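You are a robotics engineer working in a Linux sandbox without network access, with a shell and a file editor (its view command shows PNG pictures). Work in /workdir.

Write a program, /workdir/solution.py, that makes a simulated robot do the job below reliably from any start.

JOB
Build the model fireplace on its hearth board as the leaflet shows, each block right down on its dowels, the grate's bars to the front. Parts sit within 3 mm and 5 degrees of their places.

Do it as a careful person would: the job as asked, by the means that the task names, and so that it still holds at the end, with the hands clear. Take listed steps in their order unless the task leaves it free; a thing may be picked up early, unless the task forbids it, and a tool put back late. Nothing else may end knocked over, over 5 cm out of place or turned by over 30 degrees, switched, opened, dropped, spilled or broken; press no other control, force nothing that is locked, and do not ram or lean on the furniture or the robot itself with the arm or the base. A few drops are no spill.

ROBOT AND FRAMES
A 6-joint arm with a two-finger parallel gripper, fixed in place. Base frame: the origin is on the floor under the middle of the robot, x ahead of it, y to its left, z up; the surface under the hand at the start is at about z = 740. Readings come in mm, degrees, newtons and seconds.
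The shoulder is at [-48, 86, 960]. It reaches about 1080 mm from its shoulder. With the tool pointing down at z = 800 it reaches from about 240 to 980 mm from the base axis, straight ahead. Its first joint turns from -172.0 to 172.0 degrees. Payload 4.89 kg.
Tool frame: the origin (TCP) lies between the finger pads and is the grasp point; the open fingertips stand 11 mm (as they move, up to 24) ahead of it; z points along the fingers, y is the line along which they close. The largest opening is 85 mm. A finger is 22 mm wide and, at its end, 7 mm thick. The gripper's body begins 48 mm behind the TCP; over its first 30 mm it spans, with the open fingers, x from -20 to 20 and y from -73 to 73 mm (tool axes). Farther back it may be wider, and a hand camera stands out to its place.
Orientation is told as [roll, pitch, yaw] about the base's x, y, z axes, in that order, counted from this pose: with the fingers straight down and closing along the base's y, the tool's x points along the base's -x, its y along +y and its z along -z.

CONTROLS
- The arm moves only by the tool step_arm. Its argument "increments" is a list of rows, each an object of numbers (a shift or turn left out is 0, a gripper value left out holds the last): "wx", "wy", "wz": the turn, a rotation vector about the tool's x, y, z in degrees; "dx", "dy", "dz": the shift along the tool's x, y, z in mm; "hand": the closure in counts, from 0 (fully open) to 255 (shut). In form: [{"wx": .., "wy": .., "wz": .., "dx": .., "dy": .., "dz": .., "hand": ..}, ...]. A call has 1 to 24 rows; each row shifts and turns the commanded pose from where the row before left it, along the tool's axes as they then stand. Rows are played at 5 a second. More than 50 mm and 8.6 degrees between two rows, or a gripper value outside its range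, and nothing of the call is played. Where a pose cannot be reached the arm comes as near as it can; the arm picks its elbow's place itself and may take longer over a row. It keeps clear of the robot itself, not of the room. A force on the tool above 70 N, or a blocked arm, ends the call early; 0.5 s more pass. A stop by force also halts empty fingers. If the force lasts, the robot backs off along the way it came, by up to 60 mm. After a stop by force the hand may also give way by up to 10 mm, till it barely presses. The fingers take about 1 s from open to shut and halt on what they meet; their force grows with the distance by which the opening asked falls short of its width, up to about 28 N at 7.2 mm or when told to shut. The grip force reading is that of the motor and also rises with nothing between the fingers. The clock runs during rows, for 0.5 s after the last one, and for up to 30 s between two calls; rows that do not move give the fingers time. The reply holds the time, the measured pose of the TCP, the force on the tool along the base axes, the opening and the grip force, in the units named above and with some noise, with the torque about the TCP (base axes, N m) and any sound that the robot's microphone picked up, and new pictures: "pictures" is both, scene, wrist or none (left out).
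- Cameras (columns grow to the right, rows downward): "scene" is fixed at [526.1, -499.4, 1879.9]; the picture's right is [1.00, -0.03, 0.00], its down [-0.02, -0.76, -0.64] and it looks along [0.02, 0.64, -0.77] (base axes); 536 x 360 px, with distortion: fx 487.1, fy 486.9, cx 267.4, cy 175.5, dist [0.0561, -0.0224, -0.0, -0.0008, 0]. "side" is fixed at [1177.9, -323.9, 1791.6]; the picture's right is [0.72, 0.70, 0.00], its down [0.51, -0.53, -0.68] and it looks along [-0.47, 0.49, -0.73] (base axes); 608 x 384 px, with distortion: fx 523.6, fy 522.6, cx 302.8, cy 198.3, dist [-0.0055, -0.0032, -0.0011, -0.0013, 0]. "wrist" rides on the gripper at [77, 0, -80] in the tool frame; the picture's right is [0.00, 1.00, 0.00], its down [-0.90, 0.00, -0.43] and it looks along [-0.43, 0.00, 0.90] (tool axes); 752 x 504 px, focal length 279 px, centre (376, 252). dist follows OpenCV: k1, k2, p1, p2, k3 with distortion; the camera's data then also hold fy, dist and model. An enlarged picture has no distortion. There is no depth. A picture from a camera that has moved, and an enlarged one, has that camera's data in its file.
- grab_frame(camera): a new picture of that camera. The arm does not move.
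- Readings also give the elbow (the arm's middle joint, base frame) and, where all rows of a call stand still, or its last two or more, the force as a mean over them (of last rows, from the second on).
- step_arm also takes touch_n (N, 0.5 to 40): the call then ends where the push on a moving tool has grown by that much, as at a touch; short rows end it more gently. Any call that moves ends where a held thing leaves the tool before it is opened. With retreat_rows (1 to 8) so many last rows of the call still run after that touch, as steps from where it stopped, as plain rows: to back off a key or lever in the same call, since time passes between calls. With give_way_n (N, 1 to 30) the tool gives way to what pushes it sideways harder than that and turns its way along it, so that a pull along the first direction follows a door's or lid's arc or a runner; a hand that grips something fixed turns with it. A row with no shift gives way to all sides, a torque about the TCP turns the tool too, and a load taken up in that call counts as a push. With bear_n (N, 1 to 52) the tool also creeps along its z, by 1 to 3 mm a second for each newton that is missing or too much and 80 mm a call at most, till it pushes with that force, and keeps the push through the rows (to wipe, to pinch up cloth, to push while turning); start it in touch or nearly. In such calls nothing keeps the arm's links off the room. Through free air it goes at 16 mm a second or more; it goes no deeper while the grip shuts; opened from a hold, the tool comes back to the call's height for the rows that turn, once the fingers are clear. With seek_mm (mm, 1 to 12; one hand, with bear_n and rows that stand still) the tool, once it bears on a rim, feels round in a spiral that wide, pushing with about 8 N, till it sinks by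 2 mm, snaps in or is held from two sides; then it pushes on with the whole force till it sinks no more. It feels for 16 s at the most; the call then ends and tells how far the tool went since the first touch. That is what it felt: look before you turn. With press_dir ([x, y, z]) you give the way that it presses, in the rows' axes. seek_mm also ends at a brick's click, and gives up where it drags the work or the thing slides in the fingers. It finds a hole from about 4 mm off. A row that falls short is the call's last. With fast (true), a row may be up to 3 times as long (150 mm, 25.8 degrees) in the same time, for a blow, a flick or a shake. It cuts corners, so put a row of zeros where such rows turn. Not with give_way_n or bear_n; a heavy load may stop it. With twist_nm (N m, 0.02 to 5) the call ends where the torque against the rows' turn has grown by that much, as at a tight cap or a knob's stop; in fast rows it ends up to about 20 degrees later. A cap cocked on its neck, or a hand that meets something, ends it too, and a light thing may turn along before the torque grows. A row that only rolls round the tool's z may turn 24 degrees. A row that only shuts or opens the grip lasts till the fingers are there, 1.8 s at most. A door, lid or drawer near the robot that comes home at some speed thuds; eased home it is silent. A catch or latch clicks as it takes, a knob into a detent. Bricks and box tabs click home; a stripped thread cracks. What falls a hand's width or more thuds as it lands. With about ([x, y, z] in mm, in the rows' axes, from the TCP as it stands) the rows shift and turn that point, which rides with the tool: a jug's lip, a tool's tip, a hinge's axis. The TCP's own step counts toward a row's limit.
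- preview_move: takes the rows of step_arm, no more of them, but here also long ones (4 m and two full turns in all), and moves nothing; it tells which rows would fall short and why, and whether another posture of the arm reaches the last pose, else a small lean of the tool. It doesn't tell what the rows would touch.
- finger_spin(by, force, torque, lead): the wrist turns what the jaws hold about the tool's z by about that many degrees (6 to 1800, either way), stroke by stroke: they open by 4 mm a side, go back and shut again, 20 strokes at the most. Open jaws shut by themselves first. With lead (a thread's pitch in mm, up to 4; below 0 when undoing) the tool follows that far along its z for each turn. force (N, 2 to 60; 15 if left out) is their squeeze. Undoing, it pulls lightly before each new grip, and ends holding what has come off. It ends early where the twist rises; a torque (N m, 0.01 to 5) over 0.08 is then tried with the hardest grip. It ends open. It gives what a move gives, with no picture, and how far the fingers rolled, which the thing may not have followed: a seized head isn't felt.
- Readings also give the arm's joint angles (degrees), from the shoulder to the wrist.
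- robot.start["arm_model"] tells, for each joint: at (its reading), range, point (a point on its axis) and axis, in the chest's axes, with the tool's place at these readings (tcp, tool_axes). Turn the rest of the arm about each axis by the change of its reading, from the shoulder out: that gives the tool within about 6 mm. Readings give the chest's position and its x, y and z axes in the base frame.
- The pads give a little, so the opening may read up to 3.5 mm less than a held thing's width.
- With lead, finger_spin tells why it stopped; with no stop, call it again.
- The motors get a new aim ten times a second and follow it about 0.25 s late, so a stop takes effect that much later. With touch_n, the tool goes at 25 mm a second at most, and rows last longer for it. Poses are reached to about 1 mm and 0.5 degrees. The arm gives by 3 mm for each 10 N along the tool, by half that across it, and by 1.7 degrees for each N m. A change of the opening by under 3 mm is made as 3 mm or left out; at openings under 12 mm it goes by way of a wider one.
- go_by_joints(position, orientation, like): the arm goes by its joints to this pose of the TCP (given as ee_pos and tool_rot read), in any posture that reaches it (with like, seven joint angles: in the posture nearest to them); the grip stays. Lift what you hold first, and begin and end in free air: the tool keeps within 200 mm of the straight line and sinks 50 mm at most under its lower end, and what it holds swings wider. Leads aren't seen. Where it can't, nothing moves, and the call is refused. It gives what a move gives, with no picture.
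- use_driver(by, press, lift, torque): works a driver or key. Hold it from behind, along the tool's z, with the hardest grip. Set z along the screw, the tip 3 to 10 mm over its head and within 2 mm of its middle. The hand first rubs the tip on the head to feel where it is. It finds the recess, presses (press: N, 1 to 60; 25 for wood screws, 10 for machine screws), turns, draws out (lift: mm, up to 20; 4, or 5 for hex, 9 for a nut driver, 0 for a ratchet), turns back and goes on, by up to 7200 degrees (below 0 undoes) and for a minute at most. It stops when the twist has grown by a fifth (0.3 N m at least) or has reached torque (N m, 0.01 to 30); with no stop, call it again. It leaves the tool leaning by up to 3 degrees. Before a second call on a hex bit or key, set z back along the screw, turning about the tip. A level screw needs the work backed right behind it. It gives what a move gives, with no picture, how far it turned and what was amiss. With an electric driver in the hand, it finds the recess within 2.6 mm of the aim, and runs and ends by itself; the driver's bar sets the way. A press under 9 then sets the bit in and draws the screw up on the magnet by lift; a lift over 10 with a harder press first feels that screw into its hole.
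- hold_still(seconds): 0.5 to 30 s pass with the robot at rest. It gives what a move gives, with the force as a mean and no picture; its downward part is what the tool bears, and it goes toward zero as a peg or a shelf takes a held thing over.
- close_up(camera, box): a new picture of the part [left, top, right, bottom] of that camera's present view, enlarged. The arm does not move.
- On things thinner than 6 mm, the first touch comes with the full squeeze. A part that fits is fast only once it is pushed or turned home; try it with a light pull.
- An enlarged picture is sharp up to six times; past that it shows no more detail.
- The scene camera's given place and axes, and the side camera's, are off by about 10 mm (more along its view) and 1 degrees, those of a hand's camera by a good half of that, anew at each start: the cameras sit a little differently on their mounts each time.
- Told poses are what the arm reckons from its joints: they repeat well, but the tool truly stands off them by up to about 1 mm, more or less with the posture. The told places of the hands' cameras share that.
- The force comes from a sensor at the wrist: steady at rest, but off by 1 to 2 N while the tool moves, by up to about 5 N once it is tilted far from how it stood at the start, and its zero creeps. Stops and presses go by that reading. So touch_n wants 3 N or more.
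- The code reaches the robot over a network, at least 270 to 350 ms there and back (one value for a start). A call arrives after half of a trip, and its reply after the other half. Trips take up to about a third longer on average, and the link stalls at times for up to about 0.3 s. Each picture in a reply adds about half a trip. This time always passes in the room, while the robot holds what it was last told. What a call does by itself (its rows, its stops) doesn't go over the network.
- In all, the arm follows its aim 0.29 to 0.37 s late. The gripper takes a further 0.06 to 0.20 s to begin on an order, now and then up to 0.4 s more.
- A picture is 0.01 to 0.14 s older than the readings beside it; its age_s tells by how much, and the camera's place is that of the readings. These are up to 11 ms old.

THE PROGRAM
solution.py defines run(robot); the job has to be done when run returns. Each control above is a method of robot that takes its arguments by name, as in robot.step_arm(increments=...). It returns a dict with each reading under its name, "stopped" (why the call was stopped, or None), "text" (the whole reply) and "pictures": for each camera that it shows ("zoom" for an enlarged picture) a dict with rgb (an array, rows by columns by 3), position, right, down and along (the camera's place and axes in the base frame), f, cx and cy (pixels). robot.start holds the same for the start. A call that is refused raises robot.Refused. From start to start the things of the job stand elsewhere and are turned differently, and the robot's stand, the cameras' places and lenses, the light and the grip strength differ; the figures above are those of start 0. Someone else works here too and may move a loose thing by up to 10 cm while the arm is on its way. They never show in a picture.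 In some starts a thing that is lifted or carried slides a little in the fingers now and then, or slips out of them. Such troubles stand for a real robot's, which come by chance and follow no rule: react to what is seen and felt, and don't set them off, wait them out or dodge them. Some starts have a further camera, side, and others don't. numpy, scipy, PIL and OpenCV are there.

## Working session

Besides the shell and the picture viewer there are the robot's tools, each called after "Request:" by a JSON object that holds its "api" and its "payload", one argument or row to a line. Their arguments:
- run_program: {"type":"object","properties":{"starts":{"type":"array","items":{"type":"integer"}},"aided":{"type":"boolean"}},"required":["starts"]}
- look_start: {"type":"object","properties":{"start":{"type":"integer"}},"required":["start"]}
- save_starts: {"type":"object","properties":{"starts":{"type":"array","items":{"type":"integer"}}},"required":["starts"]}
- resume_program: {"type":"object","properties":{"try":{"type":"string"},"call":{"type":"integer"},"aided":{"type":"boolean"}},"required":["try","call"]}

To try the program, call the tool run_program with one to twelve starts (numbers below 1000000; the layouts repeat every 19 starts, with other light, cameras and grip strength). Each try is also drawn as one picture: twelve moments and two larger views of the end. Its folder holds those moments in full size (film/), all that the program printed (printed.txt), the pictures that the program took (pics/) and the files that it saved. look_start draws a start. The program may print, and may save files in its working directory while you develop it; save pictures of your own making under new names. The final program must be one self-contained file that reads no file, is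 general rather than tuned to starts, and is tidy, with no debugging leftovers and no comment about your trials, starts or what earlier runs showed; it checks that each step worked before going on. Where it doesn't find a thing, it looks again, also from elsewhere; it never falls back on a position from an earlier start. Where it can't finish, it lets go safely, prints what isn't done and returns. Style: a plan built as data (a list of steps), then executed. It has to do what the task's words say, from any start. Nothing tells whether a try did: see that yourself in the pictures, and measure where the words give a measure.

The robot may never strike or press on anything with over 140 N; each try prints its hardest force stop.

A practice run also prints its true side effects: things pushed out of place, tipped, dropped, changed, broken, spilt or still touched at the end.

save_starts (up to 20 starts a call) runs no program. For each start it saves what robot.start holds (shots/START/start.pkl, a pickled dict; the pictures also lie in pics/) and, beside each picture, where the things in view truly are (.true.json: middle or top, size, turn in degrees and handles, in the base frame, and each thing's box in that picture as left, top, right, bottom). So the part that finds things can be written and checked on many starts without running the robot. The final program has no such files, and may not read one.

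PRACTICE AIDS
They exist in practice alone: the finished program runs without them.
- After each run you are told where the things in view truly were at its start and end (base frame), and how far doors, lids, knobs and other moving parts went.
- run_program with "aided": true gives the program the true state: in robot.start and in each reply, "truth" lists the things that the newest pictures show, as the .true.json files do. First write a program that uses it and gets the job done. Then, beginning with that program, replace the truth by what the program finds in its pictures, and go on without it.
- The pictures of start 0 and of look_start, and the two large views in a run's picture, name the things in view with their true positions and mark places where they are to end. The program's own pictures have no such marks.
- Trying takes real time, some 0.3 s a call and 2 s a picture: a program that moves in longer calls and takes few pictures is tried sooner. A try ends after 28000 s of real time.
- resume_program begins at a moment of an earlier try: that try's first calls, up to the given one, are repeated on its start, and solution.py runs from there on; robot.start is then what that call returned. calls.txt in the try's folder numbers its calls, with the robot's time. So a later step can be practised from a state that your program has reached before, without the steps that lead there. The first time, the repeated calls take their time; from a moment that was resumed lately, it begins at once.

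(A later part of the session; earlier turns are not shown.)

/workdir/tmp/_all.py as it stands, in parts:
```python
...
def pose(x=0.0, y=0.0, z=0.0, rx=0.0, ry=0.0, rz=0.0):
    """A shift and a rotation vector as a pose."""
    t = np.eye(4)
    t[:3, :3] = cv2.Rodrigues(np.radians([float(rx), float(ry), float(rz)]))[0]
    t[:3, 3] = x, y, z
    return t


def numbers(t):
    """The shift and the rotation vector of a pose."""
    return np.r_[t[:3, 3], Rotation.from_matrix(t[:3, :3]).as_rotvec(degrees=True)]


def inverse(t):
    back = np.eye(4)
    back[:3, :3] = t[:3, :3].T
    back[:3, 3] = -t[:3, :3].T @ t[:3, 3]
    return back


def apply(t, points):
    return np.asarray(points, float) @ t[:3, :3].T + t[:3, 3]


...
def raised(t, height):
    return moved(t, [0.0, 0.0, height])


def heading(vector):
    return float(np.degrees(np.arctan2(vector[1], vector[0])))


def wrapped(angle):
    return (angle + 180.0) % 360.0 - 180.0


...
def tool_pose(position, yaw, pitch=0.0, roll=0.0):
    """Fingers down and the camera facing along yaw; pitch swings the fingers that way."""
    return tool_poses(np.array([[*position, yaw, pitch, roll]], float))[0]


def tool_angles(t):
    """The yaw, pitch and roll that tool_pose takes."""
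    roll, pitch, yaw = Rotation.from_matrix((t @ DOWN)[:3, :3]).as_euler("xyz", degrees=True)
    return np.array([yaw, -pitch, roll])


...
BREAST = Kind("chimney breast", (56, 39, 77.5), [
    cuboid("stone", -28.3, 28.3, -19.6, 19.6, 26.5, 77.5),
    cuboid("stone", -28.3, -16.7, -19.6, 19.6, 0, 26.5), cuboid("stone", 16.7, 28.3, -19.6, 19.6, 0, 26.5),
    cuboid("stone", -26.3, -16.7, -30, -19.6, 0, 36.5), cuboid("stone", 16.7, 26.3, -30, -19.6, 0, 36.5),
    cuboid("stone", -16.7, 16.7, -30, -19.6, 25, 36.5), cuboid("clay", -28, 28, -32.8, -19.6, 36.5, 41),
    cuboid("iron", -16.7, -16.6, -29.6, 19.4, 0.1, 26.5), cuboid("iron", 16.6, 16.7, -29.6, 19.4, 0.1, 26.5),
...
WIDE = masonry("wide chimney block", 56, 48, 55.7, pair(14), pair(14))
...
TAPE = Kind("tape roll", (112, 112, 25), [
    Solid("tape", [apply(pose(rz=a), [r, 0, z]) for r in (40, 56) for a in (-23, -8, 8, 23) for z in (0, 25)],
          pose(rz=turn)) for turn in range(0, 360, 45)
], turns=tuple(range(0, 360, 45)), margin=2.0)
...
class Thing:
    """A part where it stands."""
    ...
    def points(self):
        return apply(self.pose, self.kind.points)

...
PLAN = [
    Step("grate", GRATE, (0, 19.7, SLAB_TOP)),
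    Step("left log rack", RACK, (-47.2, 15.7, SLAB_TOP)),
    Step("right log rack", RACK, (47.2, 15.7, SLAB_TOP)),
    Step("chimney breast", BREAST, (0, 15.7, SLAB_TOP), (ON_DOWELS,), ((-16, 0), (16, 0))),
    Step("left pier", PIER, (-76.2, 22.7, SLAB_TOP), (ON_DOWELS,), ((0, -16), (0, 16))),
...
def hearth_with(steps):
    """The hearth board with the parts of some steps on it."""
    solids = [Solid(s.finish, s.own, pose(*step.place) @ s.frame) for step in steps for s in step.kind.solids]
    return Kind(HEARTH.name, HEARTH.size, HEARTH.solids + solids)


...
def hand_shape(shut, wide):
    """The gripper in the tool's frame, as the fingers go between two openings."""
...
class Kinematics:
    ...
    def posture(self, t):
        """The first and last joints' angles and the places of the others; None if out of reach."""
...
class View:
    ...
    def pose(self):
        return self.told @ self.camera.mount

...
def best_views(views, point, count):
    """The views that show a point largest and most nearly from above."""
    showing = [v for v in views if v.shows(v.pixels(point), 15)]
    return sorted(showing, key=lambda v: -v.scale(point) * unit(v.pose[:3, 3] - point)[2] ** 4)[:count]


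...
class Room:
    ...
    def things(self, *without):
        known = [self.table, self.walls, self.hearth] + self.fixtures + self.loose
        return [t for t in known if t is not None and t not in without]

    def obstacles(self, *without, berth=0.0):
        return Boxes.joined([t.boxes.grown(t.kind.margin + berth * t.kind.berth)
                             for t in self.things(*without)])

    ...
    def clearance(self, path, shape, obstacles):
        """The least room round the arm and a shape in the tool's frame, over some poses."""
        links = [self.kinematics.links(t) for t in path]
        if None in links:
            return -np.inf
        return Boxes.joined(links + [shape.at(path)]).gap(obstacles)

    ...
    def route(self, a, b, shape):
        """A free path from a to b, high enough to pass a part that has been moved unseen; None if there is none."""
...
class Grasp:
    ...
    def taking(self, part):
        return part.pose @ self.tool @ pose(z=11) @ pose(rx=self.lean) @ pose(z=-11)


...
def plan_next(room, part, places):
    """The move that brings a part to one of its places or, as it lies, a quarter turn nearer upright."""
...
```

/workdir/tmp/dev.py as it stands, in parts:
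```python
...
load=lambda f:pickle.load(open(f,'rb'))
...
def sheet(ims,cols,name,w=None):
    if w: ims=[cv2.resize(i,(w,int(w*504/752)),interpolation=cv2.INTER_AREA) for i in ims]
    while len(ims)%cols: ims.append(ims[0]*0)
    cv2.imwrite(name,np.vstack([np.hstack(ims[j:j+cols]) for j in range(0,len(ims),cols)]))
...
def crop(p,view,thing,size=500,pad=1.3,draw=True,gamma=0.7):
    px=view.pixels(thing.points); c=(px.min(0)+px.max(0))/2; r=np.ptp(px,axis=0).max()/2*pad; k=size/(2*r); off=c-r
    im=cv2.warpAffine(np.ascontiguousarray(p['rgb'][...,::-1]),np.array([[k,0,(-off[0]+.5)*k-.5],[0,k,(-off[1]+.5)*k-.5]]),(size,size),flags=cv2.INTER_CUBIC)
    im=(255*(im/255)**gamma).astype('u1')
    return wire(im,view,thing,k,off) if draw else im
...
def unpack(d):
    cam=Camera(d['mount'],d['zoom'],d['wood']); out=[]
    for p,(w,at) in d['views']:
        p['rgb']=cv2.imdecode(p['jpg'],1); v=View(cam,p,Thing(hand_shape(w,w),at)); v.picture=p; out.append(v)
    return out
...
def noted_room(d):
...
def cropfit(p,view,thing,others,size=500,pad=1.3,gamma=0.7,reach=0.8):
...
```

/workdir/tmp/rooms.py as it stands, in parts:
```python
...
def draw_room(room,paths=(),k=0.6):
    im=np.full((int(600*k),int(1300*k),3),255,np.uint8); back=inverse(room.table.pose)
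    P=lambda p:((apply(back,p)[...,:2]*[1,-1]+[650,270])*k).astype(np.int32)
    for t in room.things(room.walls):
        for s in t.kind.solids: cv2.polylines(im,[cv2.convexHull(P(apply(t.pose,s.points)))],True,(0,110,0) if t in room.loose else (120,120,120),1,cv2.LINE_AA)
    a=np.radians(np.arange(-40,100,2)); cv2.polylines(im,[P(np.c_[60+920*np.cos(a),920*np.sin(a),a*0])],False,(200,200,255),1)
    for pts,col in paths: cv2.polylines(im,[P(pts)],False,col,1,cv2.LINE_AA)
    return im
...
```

```bash
cd /workdir && python3 tmp/sum.py runs/021_start22 runs/021_start24 runs/021_start36 | cut -c1-260
```

```text
== runs/021_start22
 S#1:0/6.2 cal 0.78 7.8 S#3:12/6.3
c36 grate stand 0.5
c58 left log rac stand 0.2
c81 right log ra stand 0.0
c104 chimney brea p4:0.2 PRESS20 [0.1, 0.1]
c137 left pier p4:0.0 PRESS20 [0.3, 0.3]
c170 right pier p4:0.1 PRESS20 [0.0, 0.2]
c204 wall panel p4:76.9@0.0,1.6 p4:76.9@-0.5,1.6 p4:12.2@0.5,1.6 p4:0.2@0.0,0.2 PRESS20 [0.0, 0.1] TROUBLE the lintel can't be reached S#82:5/7.4 TROUBLE the lintel can't be reached S#84:5/7.9 TROUBLE the lintel can't be reached S#86:5/5.1
c306 lintel (shift) stand 0.4
c326 lintel p4:-0.3 PRESS20 [0.3, 0.2]
c359 wide chimney p4:5.2 p12:3.2 p25:0.5 PRESS20 [0.2]
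c391 slim chimney p4:5.5 p12:3.2 p25:0.2 PRESS20 [0.3]
c421 coping p4:0.1 PRESS20 [0.6, 0.4]
c454 chimney pot held#146 0.38 (0.0 0.0 0.0)  [0.8 0.5 -0.8] y -72 t 0 p4:0.3 held#149 0.38 (0.0 0.0 0.0)  [0.9 -0.2 -0.2] y -72 t 1 PLACED#150 0.93 [0.2, -0.1, -5.9] PRESS20 [0.3] end#152 0.0 []
== runs/021_start24
 S#1:0/6.7 cal 0.78 7.7 S#3:12/6.8
c36 grate stand -0.1
c58 left log rac stand 0.1
c80 right log ra stand -0.1 TROUBLE the chimney breast can't be reached S#32:9/5.9
c121 chimney brea p4:0.2 PRESS20 [-0.4, -0.7]
c153 left pier p4:-0.0 PRESS20 [-0.5, -0.8]
c185 right pier p4:-0.3 PRESS20 [-0.5, -0.9]
c217 wall panel p4:11.5@0.0,1.6 p4:2.4@0.0,0.2 p12:0.1@0.0,0.2 PRESS20 [-0.3, -0.3]
c259 lintel p4:0.1 PRESS20 [-0.6, -0.5]
c291 wide chimney p4:7.1 p12:7.1 p25:-0.0 held#101 0.9 (0.2 -7.1 2.6)  [0.7 -0.1 0.2] y 0 t 2 p4:5.1@0.0,1.5 p12:2.1@0.0,1.5 p25:-0.2@0.0,1.5 held#105 0.9 (0.0 -7.4 3.3)  [0.8 -0.3 0.1] y -0 t 0 PRESS20 [-0.6]
c332 slim chimney p4:5.4 p12:4.1 p25:-0.8 held#118 0.86 (0.1 -1.1 -0.2)  [0.2 0.1 0.3] y 0 t 0 PRESS20 [-0.3]
c363 coping p4:0.1 PRESS20 [-0.4, -0.6]
c397 chimney pot p4:7.1 p12:7.1 p25:-1.1 held#142 0.42 (0.0 -1.4 0.2)  [-0.8 0.5 0.5] y -68 t 0 PRESS20 [-0.4] end#145 0.0 []
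== runs/021_start36
 S#1:0/6.6 cal 0.81 7.7 S#3:12/6.2
c36 grate stand 0.1
c58 left log rac held#18 0.68 (0.0 0.0 0.0)  [1.9 -0.1 0.5] y 0 t 0 stand -0.3
c81 right log ra held#27 0.71 (0.0 0.0 0.0)  [1.7 0.7 -0.2] y -0 t 0 stand 0.2
c104 chimney brea p4:0.6 PRESS20 [-0.3, -0.3]
c137 left pier p4:0.2 PRESS20 [-0.2, -0.2]
c171 right pier p4:0.1 PRESS20 [-0.3, -0.3]
c204 wall panel LOOK#65 [129.0, 64.0] TROUBLE something has been moved S#67:6/5.5
c224 wall panel p4:77.3@0.0,1.6 p4:12.4@-0.5,1.6 p4:-0.3@0.0,0.2 PRESS20 [-0.1, -0.2]
c272 lintel p4:-0.2 PRESS20 [-0.3, -0.1]
c305 wide chimney TROUBLE there is no free way for the hand S#96:4/6.6
c324 wide chimney p4:5.3 p12:1.3 p25:0.4 PRESS20 [-0.3]
c356 slim chimney p4:5.6 p12:0.3 PRESS20 [-0.1]
c387 coping p4:0.2 PRESS20 [-0.2, 0.0]
c421 chimney pot p4:0.5 PLACED#142 0.82 [-0.3, -0.2, 3.5] PRESS20 [0.0] end#144 0.0 []
```

```bash
cd /workdir && cat > tmp/t40.py <<'EOF'
exec(open('/workdir/tmp/rooms.py').read())
ims=[]
for f,name in [('021_start22/n082_survey','lintel'),('021_start22/n084_survey','lintel'),('021_start22/n086_survey','lintel'),('021_start24/n030_placed','chimney breast')]:
    d=load(f'/workdir/runs/{f}.pkl'); room=noted_room(d)
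    step=[s for s in PLAN if s.name==name][0]
    part=[t for t in room.loose if t.kind is step.kind][0]
    places=[(0.0,room.hearth.pose@pose(*step.place,rz=t)) for t in step.kind.turns]
    print(f,numbers(inverse(room.table.pose)@part.pose),'table',room.table.kind.size,numbers(room.table.pose))
    for pl in (plan_next,plan_shift):
        t0=time.time(); m=pl(room,part,places); print('  ',pl.__name__,m and (round(m.cost,1),tool_angles(m.grasp.tool),m.grasp.width,m.lift,m.drop),round(time.time()-t0,1))
    ims.append(draw_room(room,k=0.7))
cv2.imwrite('/workdir/tmp/o.png',np.vstack([np.hstack(ims[:2]),np.hstack(ims[2:])]))
EOF
python3 tmp/t40.py
```

```text
021_start22/n082_survey [349.4  124.14   0.     0.     0.     1.97] table (1200.424560546875, 470.69049072265625, 0) [752.   370.   739.86   0.     0.   -45.  ]
   plan_next None 0.2
   plan_shift None 5.3
021_start22/n084_survey [349.46 124.14   0.     0.     0.     1.99] table (1200.424560546875, 470.69049072265625, 0) [752.   370.   739.86   0.     0.   -45.  ]
   plan_next None 0.1
   plan_shift None 4.9
021_start22/n086_survey [349.67 123.99   0.     0.     0.     1.99] table (1200.424560546875, 470.69049072265625, 0) [752.   370.   739.86   0.     0.   -45.  ]
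   plan_next None 0.1
   plan_shift (np.float64(16.9), array([-90., -53.,   0.]), 33, np.float64(46.2718620829506), np.float64(23.600002541531605)) 0.4
021_start24/n030_placed [430.85 -37.88   0.     0.     0.   111.33] table (1197.59619140625, 470.69049072265625, 0) [575.   267.   740.12   0.     0.   -45.  ]
   plan_next None 0.5
   plan_shift None 21.5
```

View /workdir/tmp/o.png

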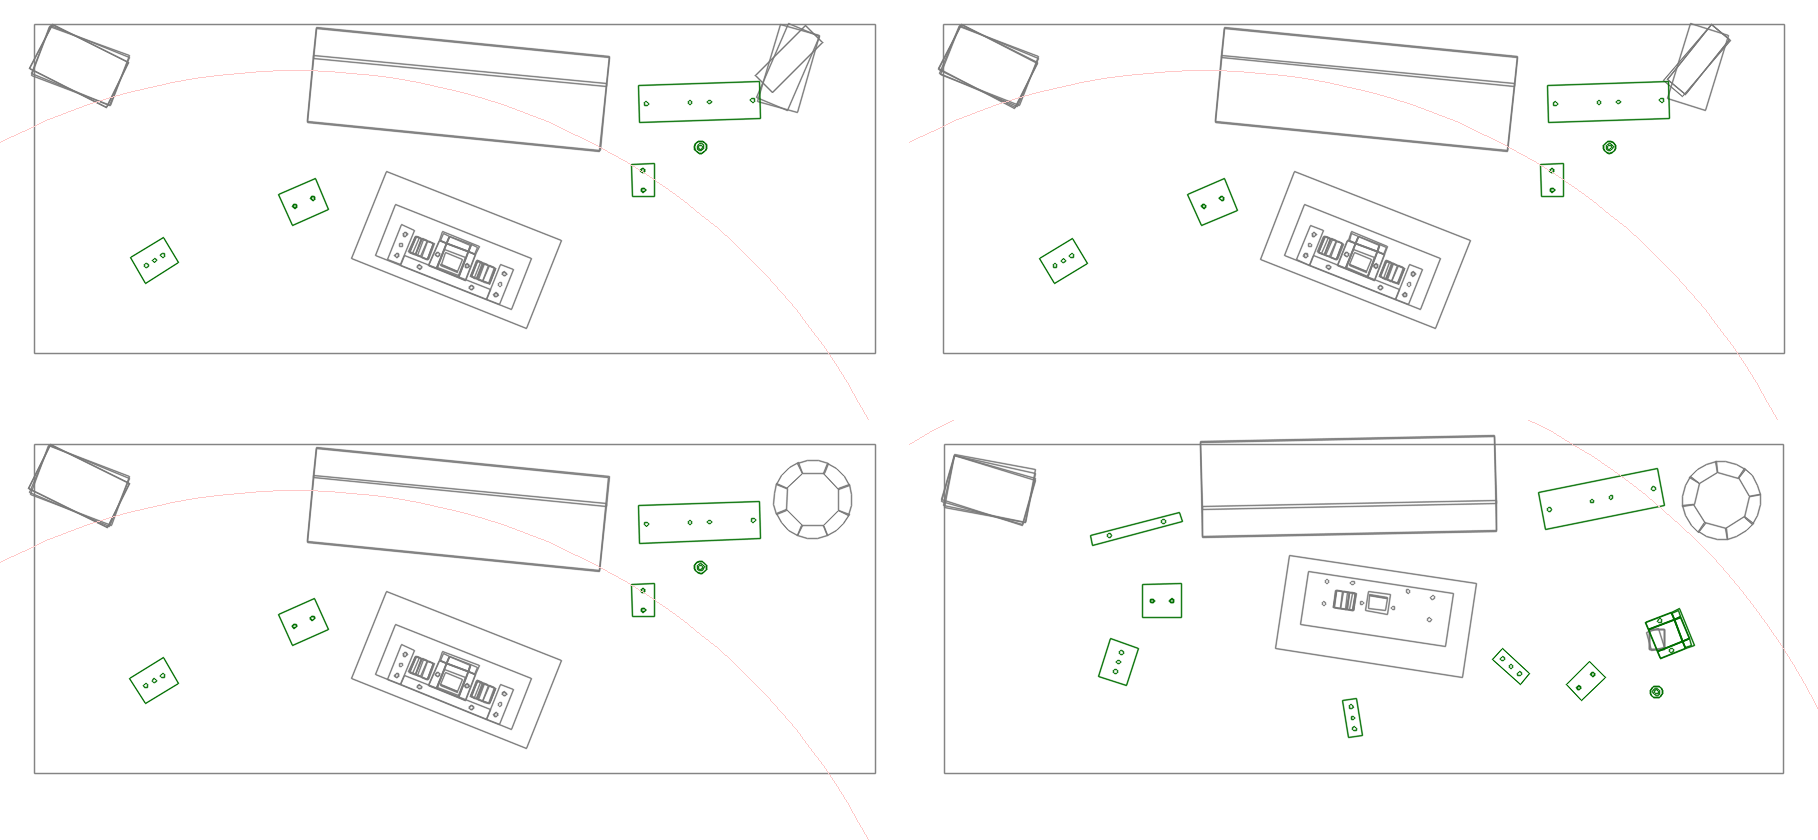

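```bash
cd /workdir && cat > tmp/t41.py <<'EOF'
exec(open('/workdir/tmp/rooms.py').read())
for f in sorted(glob.glob('/workdir/runs/021_*/n*_survey.pkl')):
    d=load(f); room=noted_room(d); T=d['truth']; s=''
    for t in room.fixtures+room.loose:
        n=t.kind.name
        if n=='clutter':
            s+=' clutter%s'%[tuple(np.round(apply(inverse(room.table.pose),so.frame[:3,3])[:2]).astype(int).tolist()) for so in t.kind.solids if so.own[:,2].max()==30]; continue
        c=[x for x in T if x['name'].endswith(n)]
        if not c: s+=' '+n[:4]; continue
        mid=apply(t.pose,(t.kind.points.min(0)+t.kind.points.max(0))/2)
        x=min(c,key=lambda x:np.linalg.norm(x['centre']-mid)); e=np.linalg.norm((x['centre']-mid)[:2]); dy=wrapped(x['yaw']-heading(t.pose[:,0]))
        if t.kind.turns==(0,180): dy=(dy+90)%180-90
        if t.kind.round: dy=0
        if e>3 or abs(dy)>5: s+=f' {n}:{e:.0f}mm,{dy:.0f}deg'
    print(f[14:-11],s)
EOF
python3 tmp/t41.py; python3 -c "
import json;d=json.load(open('/workdir/shots/5/pics/000_scene.true.json'));print([x for x in (d if isinstance(d,list) else d.get('things',d)) if 'leaf' in str(x)])"
```

```text
021_start20/n001  tape clutter[(344, 110), (-277, 202), (-531, 172), (236, -101), (-227, -110), (-310, -42), (337, -3), (155, -94), (-65, -159), (-3, -106), (-234, -21), (-281, 25), (222, -198)]
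021_start20/n003  clutter[(511, 161), (-531, 172)]
021_start20/n008  tape clutter[(-534, 172)]
021_start20/n105  clutter[(502, 161), (-533, 171), (-85, -171)]
021_start20/n107  clutter[(502, 160), (-533, 171)]
021_start20/n118  tape clutter[(-533, 172), (-81, -154)]
021_start20/n120  tape clutter[(-533, 172)]
021_start22/n001  leaflet:3mm,-0deg clutter[(413, 154), (-534, 176), (-316, 88), (-219, -17), (214, -199), (-430, -102), (269, 16), (334, -131), (-358, -88), (-454, 13), (280, -72), (-288, -102), (352, 61)]
021_start22/n003  clutter[(494, 149), (-532, 175), (531, 190)]
021_start22/n082  clutter[(-535, 176), (477, 172)]
021_start22/n084  clutter[(-535, 176), (477, 174)]
021_start22/n086  tape clutter[(-536, 176)]
021_start24/n001  leaflet:3mm,-0deg tape clutter[(340, 160), (-534, 173), (-330, 123), (441, -35), (-291, 15), (-353, -75), (319, -101), (211, -80), (-18, -156), (-414, 16), (100, -147), (-183, -126), (417, -117)]
021_start24/n003  leaflet:3mm,180deg tape clutter[(-534, 172), (418, -43)]
021_start24/n032  tape clutter[(-533, 170)]
021_start25/n001  tape clutter[(480, -139), (-535, 174), (-236, -51), (-269, 167), (256, -31), (-316, -146), (473, 3), (-148, -163), (111, -160), (-200, 51), (-15, -145), (-144, -78), (224, -184)]
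021_start25/n003  tape clutter[(-534, 174)]
021_start25/n008  tape clutter[(-535, 172)]
021_start28/n001  tape clutter[(317, 15), (-285, 201), (-537, 171), (-291, -19), (89, -163), (-147, -172), (-263, 132), (301, 107), (184, -79), (-226, -59), (277, -84), (-218, -189), (409, -100)]
021_start28/n003  tape clutter[(-536, 172), (-300, 201), (-221, 199)]
021_start28/n007  tape clutter[(-537, 174), (69, -160)]
021_start28/n012  tape clutter[(-535, 173)] log rack:0mm,180deg
021_start34/n001  tape clutter[(310, 117), (-528, 173), (-226, 52), (-249, -34), (71, -166), (-415, 8), (320, -135), (-512, -124), (256, -72), (406, -109), (-163, -112), (-235, -161), (458, -51)]
021_start34/n003  tape clutter[(-526, 173)]
021_start34/n016  tape clutter[(-533, 171)]
021_start35/n001  tape clutter[(282, 91), (-535, 172), (-348, -15), (-241, 61), (110, -179), (-162, -160), (317, -56), (221, -155), (-330, -143), (470, -60), (26, -192), (-252, -184), (316, -127)]
021_start35/n003  leaflet:4mm,0deg tape clutter[(-534, 172)]
021_start36/n001  leaflet:3mm,0deg tape clutter[(328, 40), (-536, 172), (-303, -21), (-350, 49), (34, -148), (-414, -11), (424, -77), (-221, 31), (350, -117), (-104, -202), (424, -178), (-353, -97), (112, -175), (-51, 96)]
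021_start36/n003  leaflet:4mm,0deg tape clutter[(-534, 176)]
021_start36/n067  tape clutter[(-537, 173), (-68, 96)]
021_start36/n096  tape clutter[(-536, 172)]
[{'name': 'leaflet', 'centre': [682.0, 403.0, 885.0], 'size': [420.0, 136.0, 290.0], 'yaw': -44.0, 'tilt': 0, 'foot_top_z': [740.0, 1030.0], 'box': [266, -12, 413, 183]}]
```

```bash
cd /workdir && cat > tmp/t42.py <<'EOF'
exec(open('/workdir/tmp/rooms.py').read())
ims=[]
for f in ['021_start22/n086_survey','021_start20/n120_survey','021_start24/n003_survey','021_start34/n016_survey']:
    d=load(f'/workdir/runs/{f}.pkl'); room=noted_room(d); vs=unpack(d)
    t=[t for t in room.fixtures if t.kind is TAPE][0]; others=[x for x in room.things(t) if x.kind.name!='clutter']
    for v in best_views(vs,t.middle,3): ims.append(cropfit(v.picture,v,t,others,400,1.4,1.0,2))
d=load(f'/workdir/runs/021_start24/n003_survey.pkl'); room=noted_room(d); vs=unpack(d)
t=[t for t in room.loose if t.kind is BREAST][0]
for v in best_views(vs,t.middle,4): ims.append(crop(v.picture,v,t,400,1.8,True,1.0))
sheet(ims,4,'/workdir/tmp/o.png')
EOF
python3 tmp/t42.py
```

```text
(no output)
```

View /workdir/tmp/o.png

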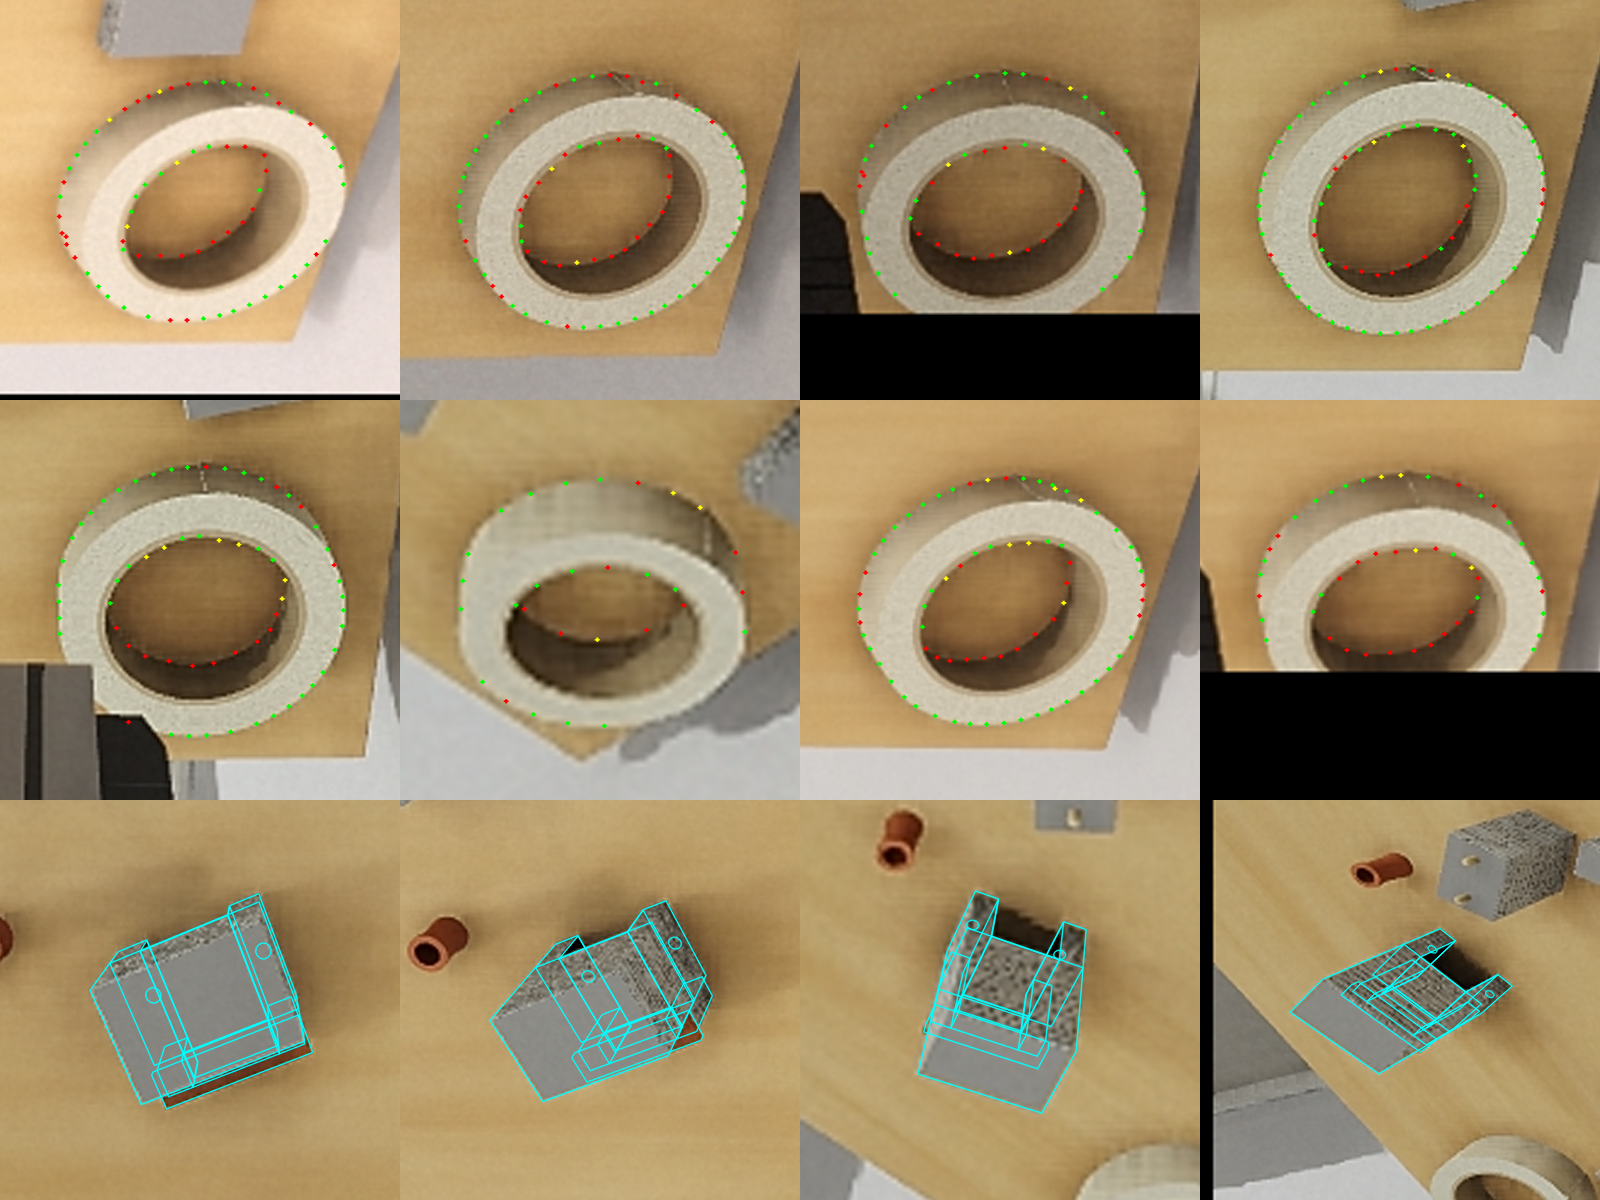

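```bash
cd /workdir && sed -n '/^ 9[0-9] /p' runs/021_start36/log.txt | cut -c1-170; grep -n "" runs/021_start36/calls.txt | sed -n 300,312p | cut -c1-200; cat > tmp/t43.py <<'EOF'
exec(open('/workdir/tmp/rooms.py').read())
d=load('/workdir/runs/021_start36/n092_placed.pkl'); room=noted_room(d)
done=[s for s in PLAN if s.name in d['done'] or s.name=='lintel']; room.hearth=Thing(hearth_with(done),room.hearth.pose)
step=PLAN[8]; part=[t for t in room.loose if t.kind is WIDE][0]
places=[(0.0,room.hearth.pose@pose(*step.place,rz=t)) for t in step.kind.turns]
m=plan_next(room,part,places); print(m.cost,tool_angles(m.grasp.taking(part)),m.lift,m.drop,m.grasp.width)
at=m.grasp.taking(part); b=raised(at,m.lift); print(numbers(inverse(room.table.pose)@b),room.kinematics.posture(b)['roll'],room.kinematics.posture(b)['turn'])
hand=hand_shape(round(m.grasp.width+10),round(m.grasp.width+10)).boxes
for h in range(260,120,-20):
    p=raised(at,740+h-at[2,3]); print(h,room.clearance([p],hand,room.obstacles(berth=1)))
print(room.clearance([b],hand,room.obstacles(berth=1)),room.clearance([b],hand,room.obstacles(berth=.5)))
cv2.imwrite('/workdir/tmp/o.png',draw_room(room,k=1))
EOF
python3 tmp/t43.py
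```

```text
 90 c291 push       4.00 [-0.2, 0.0, 0.0] 
 91 c292 held       0.93 [0.0, 0.0, 0.0, 0.0, 0.0, 0.0] true-est(tool) [-0.0, -0.3, -0.2] yaw -0 tilt 0
 92 c295 placed     0.75 [-0.1, -0.3, 0.0, 0.0, 0.0, 0.1] true-est(tool) [0.3, -0.2, 0.0] yaw -0 tilt 0
 93 c305 press      20.00 [-0.3, -0.1] 
 94 c305 == wide chimney block 1.00 [0.0, -0.0, 0.0, 0.0, 0.0, 51.0, 43.0, 43.0, 0.0, 0.0, 10.0] 
 95 c306 TROUBLE there is no free way for the hand 0.00 [] 
 96 c324 survey     4.00 [9.5, 6.6, 7.7, 7.6, 9.8, 9.0] 
 97 c324 == wide chimney block 1.00 [-90.0, -0.0, 0.0, 0.0, 0.0, 49.5, 50.0, 50.0, 0.0, 0.0, 10.0] 
 98 c327 lookout    0.00 [] 
 99 c329 pre        0.94 [0.1, 0.0, 0.0, 0.0, 0.0, 0.1] true-est(tool) [-0.6, -0.5, 0.8] yaw -0 tilt 0
300:300 596.7 s step_arm
301:301 597.9 s step_arm
302:302 600.8 s step_arm
303:303 603.6 s step_arm
304:304 609.0 s step_arm
305:305 610.2 s step_arm
306:306 612.2 s step_arm
307:307 616.5 s step_arm
308:308 620.3 s step_arm
309:309 622.3 s step_arm
310:310 622.6 s close_up
311:311 625.0 s step_arm
312:312 625.3 s close_up
1.8345554129935409 [79.02 -0.    0.  ] 43.00000756761849 43.000003181464955 48
[-302.5   -21.8    94.03  158.94  -84.48    0.  ] -26.52242578321292 52.494774554961836
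260 30.0
240 30.0
220 30.0
200 30.0
180 30.0
160 30.0
140 30.0
4.02000039558515 11.520001868111848
```

```bash
cd /workdir
cat >> tmp/t43.py <<'EOF'
target=room.hearth.pose@pose(*PLAN[7].place)
for x in (72,-72):
  for k in range(4):
    a=raised(tool_pose(apply(target,[x,0,15.1+24]),heading(target[:,0])+90*k),24)
    if not room.kinematics.posture(a): print(x,k,'unreach'); continue
    r=room.route(a,b,hand)
    print(x,k,'roll %.0f'%room.kinematics.posture(a)['roll'],[round(room.clearance([raised(a,h)],hand,room.obstacles(berth=be)),1) for be in (0,.5,1) for h in (0,10,30,60)],r and len(r))
EOF
python3 tmp/t43.py | tail -8
```

```text
72 0 roll 74 [28.7, 30.0, 30.0, 30.0, 21.2, 30.0, 30.0, 30.0, 13.7, 23.7, 30.0, 30.0] 24
72 1 roll -16 [21.7, 30.0, 30.0, 30.0, 14.2, 24.2, 30.0, 30.0, 6.7, 16.7, 30.0, 30.0] 18
72 2 roll -106 [28.7, 30.0, 30.0, 30.0, 21.2, 30.0, 30.0, 30.0, 13.7, 23.7, 30.0, 30.0] 18
72 3 roll 164 [21.7, 30.0, 30.0, 30.0, 14.2, 24.2, 30.0, 30.0, 6.7, 16.7, 30.0, 30.0] 35
-72 0 roll 85 [-6.7, 1.3, 1.3, 16.3, -14.2, -6.2, -6.2, 8.8, -21.7, -13.7, -13.7, 1.3] None
-72 1 roll -5 [21.7, 23.5, 23.5, 30.0, 14.2, 16.0, 16.0, 25.0, 6.7, 8.5, 8.5, 17.5] 14
-72 2 roll -95 [-6.7, 1.3, 1.3, 16.3, -14.2, -6.2, -6.2, 8.8, -21.7, -13.7, -13.7, 1.3] None
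-72 3 unreach
```

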